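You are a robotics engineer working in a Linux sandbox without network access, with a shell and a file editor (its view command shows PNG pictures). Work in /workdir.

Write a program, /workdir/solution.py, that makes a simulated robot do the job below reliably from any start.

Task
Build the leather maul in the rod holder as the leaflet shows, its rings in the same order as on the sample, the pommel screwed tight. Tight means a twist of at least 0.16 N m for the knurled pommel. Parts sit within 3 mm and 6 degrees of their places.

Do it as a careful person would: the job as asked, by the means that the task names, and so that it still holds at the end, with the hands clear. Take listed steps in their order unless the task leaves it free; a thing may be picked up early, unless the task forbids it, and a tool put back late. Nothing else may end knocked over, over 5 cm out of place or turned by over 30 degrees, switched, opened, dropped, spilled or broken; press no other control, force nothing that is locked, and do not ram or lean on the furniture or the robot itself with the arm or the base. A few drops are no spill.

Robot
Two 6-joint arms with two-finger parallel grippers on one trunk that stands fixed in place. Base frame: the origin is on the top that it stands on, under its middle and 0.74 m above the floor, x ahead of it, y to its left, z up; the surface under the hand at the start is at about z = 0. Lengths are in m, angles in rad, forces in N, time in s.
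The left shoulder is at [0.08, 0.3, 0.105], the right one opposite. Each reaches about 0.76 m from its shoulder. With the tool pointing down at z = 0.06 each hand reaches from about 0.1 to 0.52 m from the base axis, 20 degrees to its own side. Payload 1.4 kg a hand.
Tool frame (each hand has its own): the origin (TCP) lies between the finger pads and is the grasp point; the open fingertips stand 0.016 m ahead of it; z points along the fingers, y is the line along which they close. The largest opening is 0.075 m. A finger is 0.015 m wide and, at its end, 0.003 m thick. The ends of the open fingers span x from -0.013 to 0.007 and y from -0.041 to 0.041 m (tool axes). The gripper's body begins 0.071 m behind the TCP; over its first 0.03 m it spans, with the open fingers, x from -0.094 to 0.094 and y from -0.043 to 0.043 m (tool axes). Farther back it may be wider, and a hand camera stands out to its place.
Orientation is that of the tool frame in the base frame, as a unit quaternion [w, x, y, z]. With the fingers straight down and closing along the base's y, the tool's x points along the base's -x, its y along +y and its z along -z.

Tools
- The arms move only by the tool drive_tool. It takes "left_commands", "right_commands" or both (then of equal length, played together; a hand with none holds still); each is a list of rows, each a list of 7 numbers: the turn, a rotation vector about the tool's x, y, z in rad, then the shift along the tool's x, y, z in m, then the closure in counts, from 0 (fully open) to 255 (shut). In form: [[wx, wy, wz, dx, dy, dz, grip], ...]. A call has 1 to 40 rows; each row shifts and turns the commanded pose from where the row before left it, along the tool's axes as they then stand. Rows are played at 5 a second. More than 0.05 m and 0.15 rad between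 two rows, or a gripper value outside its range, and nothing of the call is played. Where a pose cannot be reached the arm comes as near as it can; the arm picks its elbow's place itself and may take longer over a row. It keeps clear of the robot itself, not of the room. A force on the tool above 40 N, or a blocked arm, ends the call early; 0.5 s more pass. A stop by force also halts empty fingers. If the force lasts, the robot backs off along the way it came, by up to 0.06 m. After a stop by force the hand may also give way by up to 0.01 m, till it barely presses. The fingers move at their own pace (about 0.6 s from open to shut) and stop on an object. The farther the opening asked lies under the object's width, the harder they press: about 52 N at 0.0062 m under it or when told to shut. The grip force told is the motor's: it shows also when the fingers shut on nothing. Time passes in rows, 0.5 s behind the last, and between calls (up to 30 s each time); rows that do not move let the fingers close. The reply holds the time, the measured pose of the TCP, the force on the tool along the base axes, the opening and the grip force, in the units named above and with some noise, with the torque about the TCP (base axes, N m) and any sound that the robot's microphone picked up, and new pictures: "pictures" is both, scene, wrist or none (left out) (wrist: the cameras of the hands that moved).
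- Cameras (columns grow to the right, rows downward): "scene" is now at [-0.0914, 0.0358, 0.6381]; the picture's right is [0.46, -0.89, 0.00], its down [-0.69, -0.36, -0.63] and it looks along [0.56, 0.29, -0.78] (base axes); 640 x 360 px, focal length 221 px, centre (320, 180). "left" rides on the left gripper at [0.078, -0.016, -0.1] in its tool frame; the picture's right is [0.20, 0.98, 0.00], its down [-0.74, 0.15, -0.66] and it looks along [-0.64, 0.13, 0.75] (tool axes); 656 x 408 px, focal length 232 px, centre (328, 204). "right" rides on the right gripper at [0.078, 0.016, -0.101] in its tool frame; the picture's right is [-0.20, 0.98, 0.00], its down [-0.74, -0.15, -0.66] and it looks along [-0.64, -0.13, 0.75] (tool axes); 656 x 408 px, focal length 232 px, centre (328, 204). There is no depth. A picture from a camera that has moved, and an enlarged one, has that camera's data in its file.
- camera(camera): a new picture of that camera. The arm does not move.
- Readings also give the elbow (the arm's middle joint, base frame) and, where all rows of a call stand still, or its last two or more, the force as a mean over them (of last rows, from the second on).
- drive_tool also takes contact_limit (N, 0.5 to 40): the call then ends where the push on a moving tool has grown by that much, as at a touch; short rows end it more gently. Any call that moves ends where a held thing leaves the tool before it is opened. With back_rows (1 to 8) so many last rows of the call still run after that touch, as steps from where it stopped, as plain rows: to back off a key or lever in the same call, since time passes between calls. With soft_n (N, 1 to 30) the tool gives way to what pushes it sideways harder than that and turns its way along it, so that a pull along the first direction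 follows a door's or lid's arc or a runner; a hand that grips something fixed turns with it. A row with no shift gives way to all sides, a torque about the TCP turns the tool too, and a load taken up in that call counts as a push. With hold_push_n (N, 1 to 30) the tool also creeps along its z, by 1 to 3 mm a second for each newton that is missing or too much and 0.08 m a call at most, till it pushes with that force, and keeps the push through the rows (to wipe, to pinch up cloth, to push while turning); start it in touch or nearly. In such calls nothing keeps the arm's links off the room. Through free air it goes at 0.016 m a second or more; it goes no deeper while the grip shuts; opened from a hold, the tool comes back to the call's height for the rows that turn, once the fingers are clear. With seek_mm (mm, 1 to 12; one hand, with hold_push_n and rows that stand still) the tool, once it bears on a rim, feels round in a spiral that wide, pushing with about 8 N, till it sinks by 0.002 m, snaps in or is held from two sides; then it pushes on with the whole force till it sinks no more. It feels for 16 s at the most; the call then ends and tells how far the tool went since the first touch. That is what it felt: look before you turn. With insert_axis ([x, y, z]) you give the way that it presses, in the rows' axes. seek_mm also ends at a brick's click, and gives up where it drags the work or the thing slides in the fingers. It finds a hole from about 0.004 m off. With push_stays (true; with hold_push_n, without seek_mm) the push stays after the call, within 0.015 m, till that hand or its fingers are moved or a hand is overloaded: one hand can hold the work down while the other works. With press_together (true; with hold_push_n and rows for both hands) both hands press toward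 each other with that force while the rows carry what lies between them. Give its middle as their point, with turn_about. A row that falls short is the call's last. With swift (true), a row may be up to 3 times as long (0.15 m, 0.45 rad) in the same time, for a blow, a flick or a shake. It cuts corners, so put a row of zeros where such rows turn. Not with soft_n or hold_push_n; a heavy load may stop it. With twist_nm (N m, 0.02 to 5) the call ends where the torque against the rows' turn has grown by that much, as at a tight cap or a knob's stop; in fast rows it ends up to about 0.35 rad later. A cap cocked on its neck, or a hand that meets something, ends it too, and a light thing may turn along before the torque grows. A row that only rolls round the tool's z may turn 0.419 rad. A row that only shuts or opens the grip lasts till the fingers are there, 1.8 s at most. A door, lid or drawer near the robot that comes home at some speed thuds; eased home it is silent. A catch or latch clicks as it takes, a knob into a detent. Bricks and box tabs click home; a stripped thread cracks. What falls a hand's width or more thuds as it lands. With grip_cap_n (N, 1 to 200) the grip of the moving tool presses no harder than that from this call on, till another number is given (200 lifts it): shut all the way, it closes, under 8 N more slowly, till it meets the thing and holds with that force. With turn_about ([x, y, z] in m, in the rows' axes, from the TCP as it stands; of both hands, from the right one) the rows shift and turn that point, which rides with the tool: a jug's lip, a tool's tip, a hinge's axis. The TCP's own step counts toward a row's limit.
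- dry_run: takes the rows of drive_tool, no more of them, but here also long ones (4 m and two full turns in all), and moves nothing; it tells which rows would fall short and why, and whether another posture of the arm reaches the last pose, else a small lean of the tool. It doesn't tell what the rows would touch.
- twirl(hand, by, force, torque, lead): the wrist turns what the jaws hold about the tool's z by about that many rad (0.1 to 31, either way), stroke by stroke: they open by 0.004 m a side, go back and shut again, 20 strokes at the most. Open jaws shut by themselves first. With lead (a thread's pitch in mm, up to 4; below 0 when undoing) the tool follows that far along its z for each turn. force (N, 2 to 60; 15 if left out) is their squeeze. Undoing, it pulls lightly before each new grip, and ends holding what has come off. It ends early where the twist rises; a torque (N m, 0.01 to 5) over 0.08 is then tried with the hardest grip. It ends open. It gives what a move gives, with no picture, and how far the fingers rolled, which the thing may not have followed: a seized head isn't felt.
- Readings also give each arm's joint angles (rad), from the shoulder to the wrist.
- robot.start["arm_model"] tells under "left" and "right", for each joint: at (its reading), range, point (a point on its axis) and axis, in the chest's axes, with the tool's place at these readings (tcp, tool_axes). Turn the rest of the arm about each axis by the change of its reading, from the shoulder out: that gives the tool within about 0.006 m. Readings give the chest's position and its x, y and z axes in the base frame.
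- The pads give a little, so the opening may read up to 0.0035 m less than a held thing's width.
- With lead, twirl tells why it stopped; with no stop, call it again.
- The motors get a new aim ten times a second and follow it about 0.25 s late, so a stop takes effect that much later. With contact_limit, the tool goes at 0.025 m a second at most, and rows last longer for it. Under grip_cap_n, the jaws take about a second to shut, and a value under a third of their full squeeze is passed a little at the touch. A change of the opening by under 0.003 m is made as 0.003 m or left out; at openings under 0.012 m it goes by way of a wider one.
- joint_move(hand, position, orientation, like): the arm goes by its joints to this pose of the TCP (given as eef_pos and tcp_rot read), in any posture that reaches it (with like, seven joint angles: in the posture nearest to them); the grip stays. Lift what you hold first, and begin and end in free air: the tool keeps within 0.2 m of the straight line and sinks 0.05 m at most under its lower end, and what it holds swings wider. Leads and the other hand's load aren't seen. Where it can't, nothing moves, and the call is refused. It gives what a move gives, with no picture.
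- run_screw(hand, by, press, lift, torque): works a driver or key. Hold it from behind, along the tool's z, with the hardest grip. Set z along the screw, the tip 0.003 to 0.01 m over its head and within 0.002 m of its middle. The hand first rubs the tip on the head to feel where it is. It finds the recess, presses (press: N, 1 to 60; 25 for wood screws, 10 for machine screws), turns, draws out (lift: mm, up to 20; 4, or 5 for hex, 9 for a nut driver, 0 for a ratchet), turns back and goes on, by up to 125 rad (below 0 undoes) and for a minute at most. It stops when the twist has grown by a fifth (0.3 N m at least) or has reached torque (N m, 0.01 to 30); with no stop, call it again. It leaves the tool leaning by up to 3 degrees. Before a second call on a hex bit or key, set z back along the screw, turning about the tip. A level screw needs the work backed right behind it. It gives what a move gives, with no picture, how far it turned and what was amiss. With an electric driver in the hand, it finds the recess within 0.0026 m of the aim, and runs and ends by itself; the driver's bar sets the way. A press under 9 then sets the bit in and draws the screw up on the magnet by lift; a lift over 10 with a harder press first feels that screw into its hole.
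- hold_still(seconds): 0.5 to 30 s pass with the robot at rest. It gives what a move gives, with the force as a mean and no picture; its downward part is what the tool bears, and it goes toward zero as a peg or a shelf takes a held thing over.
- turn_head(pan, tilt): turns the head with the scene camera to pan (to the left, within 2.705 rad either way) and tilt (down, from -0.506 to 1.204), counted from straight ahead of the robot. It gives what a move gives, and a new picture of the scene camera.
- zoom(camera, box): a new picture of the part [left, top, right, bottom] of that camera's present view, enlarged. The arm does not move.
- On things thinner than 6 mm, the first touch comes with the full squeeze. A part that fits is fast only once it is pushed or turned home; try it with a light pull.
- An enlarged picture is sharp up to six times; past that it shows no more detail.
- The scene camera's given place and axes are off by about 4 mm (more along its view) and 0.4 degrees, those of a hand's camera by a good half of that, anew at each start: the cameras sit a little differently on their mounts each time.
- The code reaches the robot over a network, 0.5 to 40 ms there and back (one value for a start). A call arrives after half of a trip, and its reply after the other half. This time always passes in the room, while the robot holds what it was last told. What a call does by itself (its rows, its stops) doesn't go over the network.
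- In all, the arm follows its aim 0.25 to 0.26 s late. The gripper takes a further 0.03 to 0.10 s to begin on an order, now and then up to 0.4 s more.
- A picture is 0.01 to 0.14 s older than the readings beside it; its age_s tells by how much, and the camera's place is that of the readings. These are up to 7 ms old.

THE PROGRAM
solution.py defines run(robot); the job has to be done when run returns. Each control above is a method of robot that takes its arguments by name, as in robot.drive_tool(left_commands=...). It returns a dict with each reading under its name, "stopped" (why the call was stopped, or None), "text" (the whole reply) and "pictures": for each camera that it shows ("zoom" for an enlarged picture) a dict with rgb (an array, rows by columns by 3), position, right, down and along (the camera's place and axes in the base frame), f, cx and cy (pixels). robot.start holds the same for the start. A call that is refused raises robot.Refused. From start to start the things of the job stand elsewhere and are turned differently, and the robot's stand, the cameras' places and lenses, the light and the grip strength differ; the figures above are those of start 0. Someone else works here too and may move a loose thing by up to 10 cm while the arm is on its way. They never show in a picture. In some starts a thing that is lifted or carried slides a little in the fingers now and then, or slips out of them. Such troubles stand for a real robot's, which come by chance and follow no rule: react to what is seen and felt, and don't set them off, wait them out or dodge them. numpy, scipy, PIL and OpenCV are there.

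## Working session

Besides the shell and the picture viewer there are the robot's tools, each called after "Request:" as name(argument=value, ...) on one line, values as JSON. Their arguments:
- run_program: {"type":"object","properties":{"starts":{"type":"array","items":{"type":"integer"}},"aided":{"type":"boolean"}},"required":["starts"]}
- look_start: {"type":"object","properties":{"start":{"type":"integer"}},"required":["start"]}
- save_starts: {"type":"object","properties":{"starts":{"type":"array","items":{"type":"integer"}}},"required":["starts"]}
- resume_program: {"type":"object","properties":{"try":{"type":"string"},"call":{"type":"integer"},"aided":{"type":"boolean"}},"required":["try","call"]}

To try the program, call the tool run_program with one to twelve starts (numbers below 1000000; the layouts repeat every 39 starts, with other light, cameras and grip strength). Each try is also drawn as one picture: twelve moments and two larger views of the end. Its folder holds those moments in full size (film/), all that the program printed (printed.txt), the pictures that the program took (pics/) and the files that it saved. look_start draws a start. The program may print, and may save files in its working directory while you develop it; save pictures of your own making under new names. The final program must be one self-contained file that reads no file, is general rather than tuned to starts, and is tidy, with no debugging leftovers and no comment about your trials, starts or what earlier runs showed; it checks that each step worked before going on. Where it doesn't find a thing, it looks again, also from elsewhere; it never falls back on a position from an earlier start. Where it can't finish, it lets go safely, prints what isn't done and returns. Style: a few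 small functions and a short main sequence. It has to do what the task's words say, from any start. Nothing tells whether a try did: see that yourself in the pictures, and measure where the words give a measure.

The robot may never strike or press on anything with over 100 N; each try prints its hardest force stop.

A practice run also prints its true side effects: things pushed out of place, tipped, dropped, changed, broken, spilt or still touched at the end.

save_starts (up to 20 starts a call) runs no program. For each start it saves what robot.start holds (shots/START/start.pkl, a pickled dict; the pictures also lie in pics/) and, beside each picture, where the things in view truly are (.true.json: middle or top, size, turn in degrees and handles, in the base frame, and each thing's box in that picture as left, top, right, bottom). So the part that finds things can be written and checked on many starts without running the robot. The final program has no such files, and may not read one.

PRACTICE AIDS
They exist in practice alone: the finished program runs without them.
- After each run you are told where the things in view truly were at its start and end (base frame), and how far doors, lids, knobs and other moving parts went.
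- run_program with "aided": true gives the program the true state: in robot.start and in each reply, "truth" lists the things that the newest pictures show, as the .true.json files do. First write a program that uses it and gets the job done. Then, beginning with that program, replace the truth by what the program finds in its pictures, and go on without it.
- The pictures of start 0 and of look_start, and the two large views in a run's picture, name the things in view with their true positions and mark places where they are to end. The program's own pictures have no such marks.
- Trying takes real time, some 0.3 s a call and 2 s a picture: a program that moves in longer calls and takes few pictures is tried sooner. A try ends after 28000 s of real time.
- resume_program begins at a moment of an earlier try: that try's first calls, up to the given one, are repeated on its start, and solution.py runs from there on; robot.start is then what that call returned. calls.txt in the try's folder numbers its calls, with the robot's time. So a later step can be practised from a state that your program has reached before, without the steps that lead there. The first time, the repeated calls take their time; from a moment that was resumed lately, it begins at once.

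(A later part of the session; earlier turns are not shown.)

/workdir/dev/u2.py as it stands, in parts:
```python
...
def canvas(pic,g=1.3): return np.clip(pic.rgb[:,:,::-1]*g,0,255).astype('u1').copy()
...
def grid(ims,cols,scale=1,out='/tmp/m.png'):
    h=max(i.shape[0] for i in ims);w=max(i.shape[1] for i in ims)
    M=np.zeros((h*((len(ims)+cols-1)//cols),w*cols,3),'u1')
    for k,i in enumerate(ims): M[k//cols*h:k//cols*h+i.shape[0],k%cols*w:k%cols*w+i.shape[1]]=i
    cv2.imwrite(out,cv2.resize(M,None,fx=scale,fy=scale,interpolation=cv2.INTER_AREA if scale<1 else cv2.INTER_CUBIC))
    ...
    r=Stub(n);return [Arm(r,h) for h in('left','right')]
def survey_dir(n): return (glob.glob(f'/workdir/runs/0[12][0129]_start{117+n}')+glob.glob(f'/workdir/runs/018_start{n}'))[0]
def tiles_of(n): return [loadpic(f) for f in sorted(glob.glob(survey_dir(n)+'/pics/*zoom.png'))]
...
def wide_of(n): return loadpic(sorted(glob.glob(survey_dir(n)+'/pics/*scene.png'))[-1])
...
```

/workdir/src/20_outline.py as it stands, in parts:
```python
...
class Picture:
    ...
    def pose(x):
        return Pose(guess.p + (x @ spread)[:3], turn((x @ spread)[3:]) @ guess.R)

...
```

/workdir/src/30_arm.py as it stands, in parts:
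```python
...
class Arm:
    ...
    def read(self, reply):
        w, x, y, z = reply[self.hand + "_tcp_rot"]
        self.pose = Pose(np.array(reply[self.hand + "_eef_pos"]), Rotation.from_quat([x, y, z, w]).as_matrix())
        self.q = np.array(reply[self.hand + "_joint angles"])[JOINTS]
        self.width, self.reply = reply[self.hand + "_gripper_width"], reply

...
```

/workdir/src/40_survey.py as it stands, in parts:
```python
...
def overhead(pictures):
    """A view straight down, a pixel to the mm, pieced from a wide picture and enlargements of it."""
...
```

Request:
run_program(starts=[156,157,158,159,160,161,162,163,164,165,166,167], aided=true)

```text
start 156: the program ran to its end; ended at 12 s after 12 calls; force stops 0; side effects: none; picture: runs/029_start156/film.png
truly, at the start (base frame, m): rod holder middle [0.26, 0.207, 0.016], turned -90.0 degrees; maul rod middle [0.406, 0.553, 0.114], turned 74.0 degrees; rawhide disc middle [0.306, 0.688, 0.008], turned -53.0 degrees; rawhide disc middle [0.179, 0.488, 0.017], turned 72.0 degrees; rawhide disc middle [0.204, 0.352, 0.017], turned -90.0 degrees; rawhide disc middle [0.368, 0.43, 0.017], turned -68.0 degrees; rawhide disc middle [0.279, 0.397, 0.017], turned -90.0 degrees; brass collar middle [0.405, 0.668, 0.005], turned 9.0 degrees; leather ring middle [0.351, 0.021, 0.014], turned -107.0 degrees; leather ring middle [0.371, -0.204, 0.005], turned 164.0 degrees; leather ring middle [0.401, 0.201, 0.005], turned 174.0 degrees; leather ring middle [0.087, 0.013, 0.005], turned -20.0 degrees; leather ring middle [0.261, 0.109, 0.014], turned -169.0 degrees; leather ring middle [0.256, 0.041, 0.014], turned -61.0 degrees; leather ring middle [0.183, 0.072, 0.014], turned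 -146.0 degrees; leather ring middle [0.415, -0.026, 0.01], turned 170.0 degrees
truly, at the end (base frame, m): rod holder middle [0.26, 0.207, 0.016], turned -90.0 degrees; maul rod middle [0.406, 0.553, 0.114], turned 74.0 degrees; rawhide disc middle [0.306, 0.688, 0.008], turned -53.0 degrees; rawhide disc middle [0.179, 0.488, 0.017], turned 72.0 degrees; rawhide disc middle [0.204, 0.352, 0.017], turned -90.0 degrees; rawhide disc middle [0.368, 0.43, 0.017], turned -68.0 degrees; rawhide disc middle [0.279, 0.397, 0.017], turned -90.0 degrees; brass collar middle [0.405, 0.668, 0.005], turned 9.0 degrees; leather ring middle [0.351, 0.021, 0.014], turned -107.0 degrees; leather ring middle [0.371, -0.204, 0.005], turned 164.0 degrees; leather ring middle [0.401, 0.201, 0.005], turned 174.0 degrees; leather ring middle [0.087, 0.013, 0.005], turned -20.0 degrees; leather ring middle [0.261, 0.109, 0.014], turned -169.0 degrees; leather ring middle [0.256, 0.041, 0.014], turned -61.0 degrees; leather ring middle [0.183, 0.072, 0.014], turned -146.0 degrees; leather ring middle [0.415, -0.026, 0.01], turned 170.0 degrees

start 157: the program ran to its end; ended at 12 s after 12 calls; force stops 0; side effects: none; picture: runs/029_start157/film.png
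truly, at the start (base frame, m): rod holder middle [0.31, -0.143, 0.016], turned -90.0 degrees; maul rod middle [0.181, 0.225, 0.114], turned 19.0 degrees; rawhide disc middle [0.437, 0.228, 0.015], turned 137.0 degrees; rawhide disc middle [0.121, 0.087, 0.008], turned -174.0 degrees; rawhide disc middle [0.254, 0.002, 0.017], turned -90.0 degrees; rawhide disc middle [0.329, 0.137, 0.017], turned -90.0 degrees; rawhide disc middle [0.329, 0.047, 0.017], turned -90.0 degrees; brass collar middle [0.309, 0.226, 0.012], turned -179.0 degrees; leather ring middle [0.34, -0.318, 0.014], turned 16.0 degrees; leather ring middle [0.343, -0.551, 0.005], turned 160.0 degrees; leather ring middle [0.15, -0.197, 0.005], turned -155.0 degrees; leather ring middle [0.452, -0.113, 0.005], turned 27.0 degrees; leather ring middle [0.232, -0.567, 0.005], turned -178.0 degrees; leather ring middle [0.213, -0.278, 0.011], turned 31.0 degrees; leather ring middle [0.354, -0.474, 0.014], turned 65.0 degrees; leather ring middle [0.391, -0.401, 0.014], turned -102.0 degrees
truly, at the end (base frame, m): rod holder middle [0.31, -0.143, 0.016], turned -90.0 degrees; maul rod middle [0.181, 0.225, 0.114], turned 19.0 degrees; rawhide disc middle [0.437, 0.228, 0.015], turned 137.0 degrees; rawhide disc middle [0.121, 0.087, 0.008], turned -174.0 degrees; rawhide disc middle [0.254, 0.002, 0.017], turned -90.0 degrees; rawhide disc middle [0.329, 0.137, 0.017], turned -90.0 degrees; rawhide disc middle [0.329, 0.047, 0.017], turned -90.0 degrees; brass collar middle [0.309, 0.226, 0.012], turned -179.0 degrees; leather ring middle [0.34, -0.318, 0.014], turned 16.0 degrees; leather ring middle [0.343, -0.551, 0.005], turned 160.0 degrees; leather ring middle [0.15, -0.197, 0.005], turned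 -155.0 degrees; leather ring middle [0.452, -0.113, 0.005], turned 27.0 degrees; leather ring middle [0.232, -0.567, 0.005], turned -178.0 degrees; leather ring middle [0.213, -0.278, 0.011], turned 31.0 degrees; leather ring middle [0.246, -0.476, 0.014], turned -33.0 degrees; leather ring middle [0.354, -0.474, 0.014], turned 65.0 degrees

start 158: the program ran to its end; ended at 12 s after 12 calls; force stops 0; side effects: none; picture: runs/029_start158/film.png
truly, at the start (base frame, m): rod holder middle [0.31, 0.157, 0.016], turned -90.0 degrees; maul rod middle [0.404, 0.486, 0.125], turned -90.0 degrees; rawhide disc middle [0.28, 0.516, 0.017], turned 102.0 degrees; rawhide disc middle [0.288, 0.434, 0.017], turned -80.0 degrees; rawhide disc middle [0.161, -0.03, 0.008], turned -16.0 degrees; rawhide disc middle [0.493, 0.642, 0.008], turned 174.0 degrees; rawhide disc middle [0.329, 0.347, 0.017], turned -90.0 degrees; brass collar middle [0.401, 0.419, 0.014], turned 88.0 degrees; leather ring middle [0.112, -0.112, 0.005], turned -72.0 degrees; leather ring middle [0.335, 0.026, 0.014], turned 70.0 degrees; leather ring middle [0.254, -0.196, 0.014], turned 180.0 degrees; leather ring middle [0.407, 0.109, 0.005], turned 84.0 degrees; leather ring middle [0.439, 0.219, 0.005], turned 172.0 degrees; leather ring middle [0.498, -0.177, 0.005], turned 138.0 degrees; leather ring middle [0.291, -0.118, 0.014], turned -135.0 degrees; leather ring middle [0.175, -0.109, 0.005], turned 166.0 degrees
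truly, at the end (base frame, m): rod holder middle [0.31, 0.157, 0.016], turned -90.0 degrees; maul rod middle [0.404, 0.486, 0.125], turned -90.0 degrees; rawhide disc middle [0.28, 0.516, 0.017], turned 102.0 degrees; rawhide disc middle [0.288, 0.434, 0.017], turned -80.0 degrees; rawhide disc middle [0.161, -0.03, 0.008], turned -16.0 degrees; rawhide disc middle [0.493, 0.642, 0.008], turned 174.0 degrees; rawhide disc middle [0.329, 0.347, 0.017], turned -90.0 degrees; brass collar middle [0.401, 0.419, 0.014], turned 88.0 degrees; leather ring middle [0.112, -0.112, 0.005], turned -72.0 degrees; leather ring middle [0.335, 0.026, 0.014], turned 70.0 degrees; leather ring middle [0.254, -0.196, 0.014], turned 180.0 degrees; leather ring middle [0.407, 0.109, 0.005], turned 84.0 degrees; leather ring middle [0.439, 0.219, 0.005], turned 172.0 degrees; leather ring middle [0.498, -0.177, 0.005], turned 138.0 degrees; leather ring middle [0.291, -0.118, 0.014], turned -135.0 degrees; leather ring middle [0.175, -0.109, 0.005], turned 166.0 degrees

start 159: the program ran to its end; ended at 12 s after 12 calls; force stops 0; side effects: none; picture: runs/029_start159/film.png
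truly, at the start (base frame, m): rod holder middle [0.31, 0.107, 0.016], turned -90.0 degrees; maul rod middle [0.563, 0.344, 0.018], turned 70.0 degrees; rawhide disc middle [0.273, 0.397, 0.017], turned -166.0 degrees; rawhide disc middle [0.432, 0.566, 0.008], turned -136.0 degrees; rawhide disc middle [0.418, -0.005, 0.017], turned -20.0 degrees; rawhide disc middle [0.321, 0.564, 0.008], turned 133.0 degrees; rawhide disc middle [0.329, 0.297, 0.017], turned -90.0 degrees; brass collar middle [0.547, 0.564, 0.005], turned -162.0 degrees; leather ring middle [0.306, -0.169, 0.014], turned -102.0 degrees; leather ring middle [0.249, -0.312, 0.005], turned -57.0 degrees; leather ring middle [0.414, -0.184, 0.014], turned 20.0 degrees; leather ring middle [0.506, -0.223, 0.005], turned -120.0 degrees; leather ring middle [0.122, 0.109, 0.005], turned 93.0 degrees; leather ring middle [0.317, -0.097, 0.014], turned 108.0 degrees; leather ring middle [0.294, 0.006, 0.012], turned 6.0 degrees; leather ring middle [0.256, -0.247, 0.014], turned -43.0 degrees
truly, at the end (base frame, m): rod holder middle [0.31, 0.107, 0.016], turned -90.0 degrees; maul rod middle [0.563, 0.344, 0.018], turned 70.0 degrees; rawhide disc middle [0.273, 0.397, 0.017], turned -166.0 degrees; rawhide disc middle [0.432, 0.566, 0.008], turned -136.0 degrees; rawhide disc middle [0.418, -0.005, 0.017], turned -20.0 degrees; rawhide disc middle [0.321, 0.564, 0.008], turned 133.0 degrees; rawhide disc middle [0.329, 0.297, 0.017], turned -90.0 degrees; brass collar middle [0.547, 0.564, 0.005], turned -162.0 degrees; leather ring middle [0.306, -0.169, 0.014], turned -102.0 degrees; leather ring middle [0.249, -0.312, 0.005], turned -57.0 degrees; leather ring middle [0.414, -0.184, 0.014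], turned 20.0 degrees; leather ring middle [0.506, -0.223, 0.005], turned -120.0 degrees; leather ring middle [0.122, 0.109, 0.005], turned 93.0 degrees; leather ring middle [0.317, -0.097, 0.014], turned 108.0 degrees; leather ring middle [0.294, 0.006, 0.012], turned 6.0 degrees; leather ring middle [0.256, -0.247, 0.014], turned -43.0 degrees

start 160: the program ran to its end; ended at 12 s after 12 calls; force stops 0; side effects: none; picture: runs/029_start160/film.png
truly, at the start (base frame, m): rod holder middle [0.31, 0.157, 0.016], turned -90.0 degrees; maul rod middle [0.45, 0.535, 0.114], turned -118.0 degrees; rawhide disc middle [0.118, 0.422, 0.008], turned 148.0 degrees; rawhide disc middle [0.254, 0.302, 0.017], turned -90.0 degrees; rawhide disc middle [0.39, 0.674, 0.008], turned -56.0 degrees; rawhide disc middle [0.329, 0.347, 0.017], turned -90.0 degrees; brass collar middle [0.46, 0.449, 0.009], turned 60.0 degrees; leather ring middle [0.451, 0.031, 0.014], turned -2.0 degrees; leather ring middle [0.452, -0.068, 0.014], turned 75.0 degrees; leather ring middle [0.409, 0.107, 0.005], turned -102.0 degrees; leather ring middle [0.245, -0.104, 0.014], turned -7.0 degrees; leather ring middle [0.202, 0.086, 0.005], turned 172.0 degrees; leather ring middle [0.493, -0.153, 0.005], turned 138.0 degrees; leather ring middle [0.41, -0.265, 0.005], turned 54.0 degrees; leather ring middle [0.107, -0.026, 0.005], turned -17.0 degrees; leather ring middle [0.304, -0.121, 0.014], turned 149.0 degrees
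truly, at the end (base frame, m): rod holder middle [0.31, 0.157, 0.016], turned -90.0 degrees; maul rod middle [0.45, 0.535, 0.114], turned -118.0 degrees; rawhide disc middle [0.118, 0.422, 0.008], turned 148.0 degrees; rawhide disc middle [0.213, 0.392, 0.015], turned -20.0 degrees; rawhide disc middle [0.254, 0.302, 0.017], turned -90.0 degrees; rawhide disc middle [0.39, 0.674, 0.008], turned -56.0 degrees; rawhide disc middle [0.329, 0.347, 0.017], turned -90.0 degrees; brass collar middle [0.46, 0.449, 0.009], turned 60.0 degrees; leather ring middle [0.451, 0.031, 0.014], turned -2.0 degrees; leather ring middle [0.452, -0.068, 0.014], turned 75.0 degrees; leather ring middle [0.409, 0.107, 0.005], turned -102.0 degrees; leather ring middle [0.245, -0.104, 0.014], turned -7.0 degrees; leather ring middle [0.202, 0.086, 0.005], turned 172.0 degrees; leather ring middle [0.493, -0.153, 0.005], turned 138.0 degrees; leather ring middle [0.41, -0.265, 0.005], turned 54.0 degrees; leather ring middle [0.107, -0.026, 0.005], turned -17.0 degrees

start 161: the program ran to its end; ended at 12 s after 12 calls; force stops 0; side effects: none; picture: runs/029_start161/film.png
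truly, at the start (base frame, m): rod holder middle [0.26, 0.207, 0.016], turned -90.0 degrees; maul rod middle [0.258, 0.532, 0.123], turned 156.0 degrees; rawhide disc middle [0.174, 0.64, 0.008], turned -51.0 degrees; rawhide disc middle [0.134, 0.494, 0.008], turned -56.0 degrees; rawhide disc middle [0.204, 0.352, 0.017], turned -90.0 degrees; rawhide disc middle [0.412, 0.478, 0.013], turned 144.0 degrees; rawhide disc middle [0.279, 0.397, 0.017], turned -90.0 degrees; brass collar middle [0.379, 0.624, 0.005], turned -128.0 degrees; leather ring middle [0.092, 0.048, 0.005], turned 19.0 degrees; leather ring middle [0.319, -0.041, 0.014], turned 85.0 degrees; leather ring middle [0.242, -0.211, 0.005], turned 93.0 degrees; leather ring middle [0.371, 0.144, 0.005], turned 135.0 degrees; leather ring middle [0.151, -0.103, 0.005], turned -142.0 degrees; leather ring middle [0.102, 0.128, 0.005], turned 147.0 degrees; leather ring middle [0.219, 0.107, 0.012], turned -19.0 degrees; leather ring middle [0.111, -0.033, 0.005], turned 85.0 degrees
truly, at the end (base frame, m): rod holder middle [0.26, 0.207, 0.016], turned -90.0 degrees; maul rod middle [0.258, 0.532, 0.123], turned 156.0 degrees; rawhide disc middle [0.174, 0.64, 0.008], turned -51.0 degrees; rawhide disc middle [0.134, 0.494, 0.008], turned -56.0 degrees; rawhide disc middle [0.204, 0.352, 0.017], turned -90.0 degrees; rawhide disc middle [0.412, 0.478, 0.013], turned 144.0 degrees; rawhide disc middle [0.279, 0.397, 0.017], turned -90.0 degrees; brass collar middle [0.379, 0.624, 0.005], turned -128.0 degrees; leather ring middle [0.092, 0.048, 0.005], turned 19.0 degrees; leather ring middle [0.319, -0.041, 0.014], turned 85.0 degrees; leather ring middle [0.242, -0.211, 0.005], turned 93.0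 degrees; leather ring middle [0.371, 0.144, 0.005], turned 135.0 degrees; leather ring middle [0.151, -0.103, 0.005], turned -142.0 degrees; leather ring middle [0.102, 0.128, 0.005], turned 147.0 degrees; leather ring middle [0.219, 0.107, 0.012], turned -19.0 degrees; leather ring middle [0.111, -0.033, 0.005], turned 85.0 degrees

start 162: the program ran to its end; ended at 12 s after 12 calls; force stops 0; side effects: none; picture: runs/029_start162/film.png
truly, at the start (base frame, m): rod holder middle [0.31, 0.157, 0.016], turned -90.0 degrees; maul rod middle [0.418, 0.552, 0.114], turned -75.0 degrees; rawhide disc middle [0.13, 0.499, 0.008], turned 25.0 degrees; rawhide disc middle [0.254, 0.302, 0.017], turned -90.0 degrees; rawhide disc middle [0.329, 0.513, 0.017], turned -13.0 degrees; rawhide disc middle [0.329, 0.347, 0.017], turned -90.0 degrees; brass collar middle [0.469, 0.433, 0.005], turned -6.0 degrees; leather ring middle [0.444, -0.027, 0.013], turned -61.0 degrees; leather ring middle [0.448, 0.06, 0.01], turned 16.0 degrees; leather ring middle [0.22, -0.251, 0.005], turned -74.0 degrees; leather ring middle [0.149, 0.095, 0.005], turned -108.0 degrees; leather ring middle [0.119, -0.016, 0.005], turned -96.0 degrees; leather ring middle [0.329, -0.126, 0.014], turned 45.0 degrees; leather ring middle [0.194, -0.12, 0.005], turned -155.0 degrees; leather ring middle [0.468, -0.158, 0.005], turned 92.0 degrees; leather ring middle [0.299, -0.251, 0.005], turned -84.0 degrees
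truly, at the end (base frame, m): rod holder middle [0.31, 0.157, 0.016], turned -90.0 degrees; maul rod middle [0.418, 0.552, 0.114], turned -75.0 degrees; rawhide disc middle [0.13, 0.499, 0.008], turned 25.0 degrees; rawhide disc middle [0.142, 0.377, 0.008], turned 107.0 degrees; rawhide disc middle [0.254, 0.302, 0.017], turned -90.0 degrees; rawhide disc middle [0.329, 0.513, 0.017], turned -13.0 degrees; rawhide disc middle [0.329, 0.347, 0.017], turned -90.0 degrees; brass collar middle [0.469, 0.433, 0.005], turned -6.0 degrees; leather ring middle [0.444, -0.027, 0.013], turned -61.0 degrees; leather ring middle [0.448, 0.06, 0.01], turned 16.0 degrees; leather ring middle [0.22, -0.251, 0.005], turned -74.0 degrees; leather ring middle [0.149, 0.095, 0.005], turned -108.0 degrees; leather ring middle [0.119, -0.016, 0.005], turned -96.0 degrees; leather ring middle [0.329, -0.126, 0.014], turned 45.0 degrees; leather ring middle [0.194, -0.12, 0.005], turned -155.0 degrees; leather ring middle [0.468, -0.158, 0.005], turned 92.0 degrees

start 163: the program ran to its end; ended at 12 s after 12 calls; force stops 0; side effects: none; picture: runs/029_start163/film.png
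truly, at the start (base frame, m): rod holder middle [0.31, 0.107, 0.016], turned -90.0 degrees; maul rod middle [0.581, 0.496, 0.016], turned 104.0 degrees; rawhide disc middle [0.426, 0.351, 0.017], turned 69.0 degrees; rawhide disc middle [0.254, 0.252, 0.017], turned -90.0 degrees; rawhide disc middle [0.34, 0.514, 0.008], turned -12.0 degrees; rawhide disc middle [0.329, 0.297, 0.017], turned -90.0 degrees; brass collar middle [0.192, 0.553, 0.005], turned 6.0 degrees; leather ring middle [0.324, -0.204, 0.014], turned -165.0 degrees; leather ring middle [0.468, 0.018, 0.01], turned 3.0 degrees; leather ring middle [0.231, -0.315, 0.005], turned -127.0 degrees; leather ring middle [0.423, -0.234, 0.014], turned -37.0 degrees; leather ring middle [0.232, -0.167, 0.013], turned 75.0 degrees; leather ring middle [0.381, -0.321, 0.005], turned -58.0 degrees; leather ring middle [0.189, -0.104, 0.005], turned -141.0 degrees; leather ring middle [0.249, 0.004, 0.014], turned 11.0 degrees; leather ring middle [0.138, -0.01, 0.005], turned -157.0 degrees
truly, at the end (base frame, m): rod holder middle [0.31, 0.107, 0.016], turned -90.0 degrees; maul rod middle [0.581, 0.496, 0.016], turned 104.0 degrees; rawhide disc middle [0.215, 0.418, 0.016], turned -78.0 degrees; rawhide disc middle [0.426, 0.351, 0.017], turned 69.0 degrees; rawhide disc middle [0.254, 0.252, 0.017], turned -90.0 degrees; rawhide disc middle [0.34, 0.514, 0.008], turned -12.0 degrees; rawhide disc middle [0.329, 0.297, 0.017], turned -90.0 degrees; brass collar middle [0.192, 0.553, 0.005], turned 6.0 degrees; leather ring middle [0.324, -0.204, 0.014], turned -165.0 degrees; leather ring middle [0.468, 0.018, 0.01], turned 3.0 degrees; leather ring middle [0.231, -0.315, 0.005], turned -127.0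 degrees; leather ring middle [0.423, -0.234, 0.014], turned -37.0 degrees; leather ring middle [0.232, -0.167, 0.013], turned 75.0 degrees; leather ring middle [0.381, -0.321, 0.005], turned -58.0 degrees; leather ring middle [0.189, -0.104, 0.005], turned -141.0 degrees; leather ring middle [0.249, 0.004, 0.014], turned 11.0 degrees

start 164: the program ran to its end; ended at 12 s after 12 calls; force stops 0; side effects: none; picture: runs/029_start164/film.png
truly, at the start (base frame, m): rod holder middle [0.31, 0.057, 0.016], turned -90.0 degrees; maul rod middle [0.389, 0.483, 0.114], turned 26.0 degrees; rawhide disc middle [0.296, 0.393, 0.017], turned -149.0 degrees; rawhide disc middle [0.195, 0.359, 0.013], turned -15.0 degrees; rawhide disc middle [0.254, 0.202, 0.017], turned -90.0 degrees; rawhide disc middle [0.547, 0.499, 0.008], turned 161.0 degrees; rawhide disc middle [0.329, 0.247, 0.017], turned -90.0 degrees; brass collar middle [0.483, 0.283, 0.005], turned -171.0 degrees; leather ring middle [0.169, -0.031, 0.005], turned 9.0 degrees; leather ring middle [0.352, -0.354, 0.005], turned -32.0 degrees; leather ring middle [0.269, -0.353, 0.005], turned -110.0 degrees; leather ring middle [0.431, -0.045, 0.014], turned 174.0 degrees; leather ring middle [0.289, -0.194, 0.014], turned 89.0 degrees; leather ring middle [0.278, -0.128, 0.014], turned 174.0 degrees; leather ring middle [0.256, -0.253, 0.014], turned -110.0 degrees; leather ring middle [0.182, -0.199, 0.005], turned 166.0 degrees
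truly, at the end (base frame, m): rod holder middle [0.31, 0.057, 0.016], turned -90.0 degrees; maul rod middle [0.389, 0.483, 0.114], turned 26.0 degrees; rawhide disc middle [0.296, 0.393, 0.017], turned -149.0 degrees; rawhide disc middle [0.195, 0.359, 0.013], turned -15.0 degrees; rawhide disc middle [0.254, 0.202, 0.017], turned -90.0 degrees; rawhide disc middle [0.547, 0.499, 0.008], turned 161.0 degrees; rawhide disc middle [0.329, 0.247, 0.017], turned -90.0 degrees; brass collar middle [0.483, 0.283, 0.005], turned -171.0 degrees; leather ring middle [0.169, -0.031, 0.005], turned 9.0 degrees; leather ring middle [0.352, -0.354, 0.005], turned -32.0 degrees; leather ring middle [0.269, -0.353, 0.005], turned -110.0 degrees; leather ring middle [0.431, -0.045, 0.014], turned 174.0 degrees; leather ring middle [0.289, -0.194, 0.014], turned 89.0 degrees; leather ring middle [0.278, -0.128, 0.014], turned 174.0 degrees; leather ring middle [0.256, -0.253, 0.014], turned -110.0 degrees; leather ring middle [0.182, -0.199, 0.005], turned 166.0 degrees

start 165: the program ran to its end; ended at 12 s after 12 calls; force stops 0; side effects: none; picture: runs/029_start165/film.png
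truly, at the start (base frame, m): rod holder middle [0.31, 0.157, 0.016], turned -90.0 degrees; maul rod middle [0.361, 0.556, 0.114], turned -163.0 degrees; rawhide disc middle [0.254, 0.482, 0.017], turned -90.0 degrees; rawhide disc middle [0.147, 0.404, 0.008], turned -9.0 degrees; rawhide disc middle [0.254, 0.302, 0.017], turned -90.0 degrees; rawhide disc middle [0.301, 0.659, 0.008], turned -67.0 degrees; rawhide disc middle [0.329, 0.347, 0.017], turned -90.0 degrees; brass collar middle [0.449, 0.392, 0.011], turned 128.0 degrees; leather ring middle [0.168, 0.074, 0.005], turned 142.0 degrees; leather ring middle [0.492, -0.145, 0.005], turned -43.0 degrees; leather ring middle [0.375, 0.012, 0.014], turned 69.0 degrees; leather ring middle [0.318, 0.035, 0.014], turned -5.0 degrees; leather ring middle [0.421, -0.25, 0.005], turned 120.0 degrees; leather ring middle [0.24, -0.256, 0.005], turned 156.0 degrees; leather ring middle [0.356, -0.183, 0.014], turned -11.0 degrees; leather ring middle [0.338, -0.047, 0.014], turned 141.0 degrees
truly, at the end (base frame, m): rod holder middle [0.31, 0.157, 0.016], turned -90.0 degrees; maul rod middle [0.361, 0.556, 0.114], turned -163.0 degrees; rawhide disc middle [0.254, 0.482, 0.017], turned -90.0 degrees; rawhide disc middle [0.147, 0.404, 0.008], turned -9.0 degrees; rawhide disc middle [0.254, 0.302, 0.017], turned -90.0 degrees; rawhide disc middle [0.301, 0.659, 0.008], turned -67.0 degrees; rawhide disc middle [0.329, 0.347, 0.017], turned -90.0 degrees; brass collar middle [0.449, 0.392, 0.011], turned 128.0 degrees; leather ring middle [0.168, 0.074, 0.005], turned 142.0 degrees; leather ring middle [0.492, -0.145, 0.005], turned -43.0 degrees; leather ring middle [0.375, 0.012, 0.014], turned 69.0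 degrees; leather ring middle [0.318, 0.035, 0.014], turned -5.0 degrees; leather ring middle [0.421, -0.25, 0.005], turned 120.0 degrees; leather ring middle [0.24, -0.256, 0.005], turned 156.0 degrees; leather ring middle [0.356, -0.183, 0.014], turned -11.0 degrees; leather ring middle [0.338, -0.047, 0.014], turned 141.0 degrees

start 166: the program ran to its end; ended at 12 s after 12 calls; force stops 0; side effects: none; picture: runs/029_start166/film.png
truly, at the start (base frame, m): rod holder middle [0.31, 0.157, 0.016], turned -90.0 degrees; maul rod middle [0.455, 0.302, 0.016], turned 176.0 degrees; rawhide disc middle [0.311, 0.602, 0.008], turned -86.0 degrees; rawhide disc middle [0.254, 0.302, 0.017], turned -90.0 degrees; rawhide disc middle [0.329, 0.437, 0.017], turned -90.0 degrees; rawhide disc middle [0.329, 0.347, 0.017], turned -90.0 degrees; brass collar middle [0.444, 0.622, 0.005], turned 17.0 degrees; leather ring middle [0.283, -0.085, 0.014], turned -114.0 degrees; leather ring middle [0.423, 0.045, 0.014], turned -2.0 degrees; leather ring middle [0.138, 0.129, 0.005], turned 99.0 degrees; leather ring middle [0.368, -0.063, 0.014], turned -45.0 degrees; leather ring middle [0.363, -0.236, 0.005], turned -46.0 degrees; leather ring middle [0.168, 0.026, 0.005], turned 129.0 degrees; leather ring middle [0.5, -0.172, 0.005], turned -41.0 degrees; leather ring middle [0.402, 0.091, 0.005], turned -180.0 degrees; leather ring middle [0.248, -0.183, 0.014], turned -16.0 degrees
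truly, at the end (base frame, m): rod holder middle [0.31, 0.157, 0.016], turned -90.0 degrees; maul rod middle [0.455, 0.302, 0.016], turned 176.0 degrees; rawhide disc middle [0.311, 0.602, 0.008], turned -86.0 degrees; rawhide disc middle [0.168, 0.392, 0.008], turned 25.0 degrees; rawhide disc middle [0.254, 0.302, 0.017], turned -90.0 degrees; rawhide disc middle [0.329, 0.437, 0.017], turned -90.0 degrees; rawhide disc middle [0.329, 0.347, 0.017], turned -90.0 degrees; brass collar middle [0.444, 0.622, 0.005], turned 17.0 degrees; leather ring middle [0.283, -0.085, 0.014], turned -114.0 degrees; leather ring middle [0.423, 0.045, 0.014], turned -2.0 degrees; leather ring middle [0.138, 0.129, 0.005], turned 99.0 degrees; leather ring middle [0.368, -0.063, 0.014], turned -45.0 degrees; leather ring middle [0.363, -0.236, 0.005], turned -46.0 degrees; leather ring middle [0.168, 0.026, 0.005], turned 129.0 degrees; leather ring middle [0.5, -0.172, 0.005], turned -41.0 degrees; leather ring middle [0.402, 0.091, 0.005], turned -180.0 degrees

start 167: the program ran to its end; ended at 12 s after 12 calls; force stops 0; side effects: none; picture: runs/029_start167/film.png
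truly, at the start (base frame, m): rod holder middle [0.31, 0.107, 0.016], turned -90.0 degrees; maul rod middle [0.418, 0.498, 0.114], turned 85.0 degrees; rawhide disc middle [0.254, 0.342, 0.017], turned -90.0 degrees; rawhide disc middle [0.254, 0.252, 0.017], turned -90.0 degrees; rawhide disc middle [0.4, 0.353, 0.017], turned -4.0 degrees; rawhide disc middle [0.329, 0.297, 0.017], turned -90.0 degrees; brass collar middle [0.486, 0.399, 0.005], turned 46.0 degrees; leather ring middle [0.138, -0.118, 0.005], turned 126.0 degrees; leather ring middle [0.272, 0.005, 0.014], turned -96.0 degrees; leather ring middle [0.34, -0.288, 0.005], turned 90.0 degrees; leather ring middle [0.42, -0.258, 0.013], turned 156.0 degrees; leather ring middle [0.226, -0.158, 0.014], turned -159.0 degrees; leather ring middle [0.312, -0.067, 0.014], turned -15.0 degrees; leather ring middle [0.14, 0.101, 0.005], turned 104.0 degrees; leather ring middle [0.429, 0.069, 0.005], turned -164.0 degrees; leather ring middle [0.228, -0.303, 0.005], turned 122.0 degrees
truly, at the end (base frame, m): rod holder middle [0.31, 0.107, 0.016], turned -90.0 degrees; maul rod middle [0.418, 0.498, 0.114], turned 85.0 degrees; rawhide disc middle [0.213, 0.455, 0.015], turned -25.0 degrees; rawhide disc middle [0.254, 0.342, 0.017], turned -90.0 degrees; rawhide disc middle [0.254, 0.252, 0.017], turned -90.0 degrees; rawhide disc middle [0.4, 0.353, 0.017], turned -4.0 degrees; rawhide disc middle [0.329, 0.297, 0.017], turned -90.0 degrees; brass collar middle [0.486, 0.399, 0.005], turned 46.0 degrees; leather ring middle [0.138, -0.118, 0.005], turned 126.0 degrees; leather ring middle [0.272, 0.005, 0.014], turned -96.0 degrees; leather ring middle [0.34, -0.288, 0.005], turned 90.0 degrees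; leather ring middle [0.42, -0.258, 0.013], turned 156.0 degrees; leather ring middle [0.226, -0.158, 0.014], turned -159.0 degrees; leather ring middle [0.312, -0.067, 0.014], turned -15.0 degrees; leather ring middle [0.14, 0.101, 0.005], turned 104.0 degrees; leather ring middle [0.429, 0.069, 0.005], turned -164.0 degrees
```

```bash
cd /workdir
python - <<'E'
s=open('dev/u2.py').read()
s=s.replace("return (glob.glob(f'/workdir/runs/0[12][0129]","return (glob.glob(f'/workdir/runs/029_start{156+n}')+glob.glob(f'/workdir/runs/0[12][0129]")
open('dev/u2.py','w').write(s)
E
cd dev; cat > mkviews.py <<'E'
from u2 import *
V={}
for n in range(39):
    v=overhead([wide_of(n)]+tiles_of(n)[:8]);V[n]=dict(rgb=v.rgb.clip(0,255).astype('u1'),f=v.f,cx=v.centre[0],cy=v.centre[1],position=v.pose.p,right=v.pose.R[:,0],down=v.pose.R[:,1],along=v.pose.R[:,2])
pickle.dump(V,open('/tmp/views.pkl','wb'))
E
python mkviews.py; rm -f /tmp/m.png; python -c "
from u2 import *
ims=[]
for n in (0,5,2,9,3,11):
    p=tiles_of(n)[8];ims.append(canvas(p,1.2)[:,170:470])
grid(ims,6,1)
print(p.size)
"
```

```text
[640 360]
```

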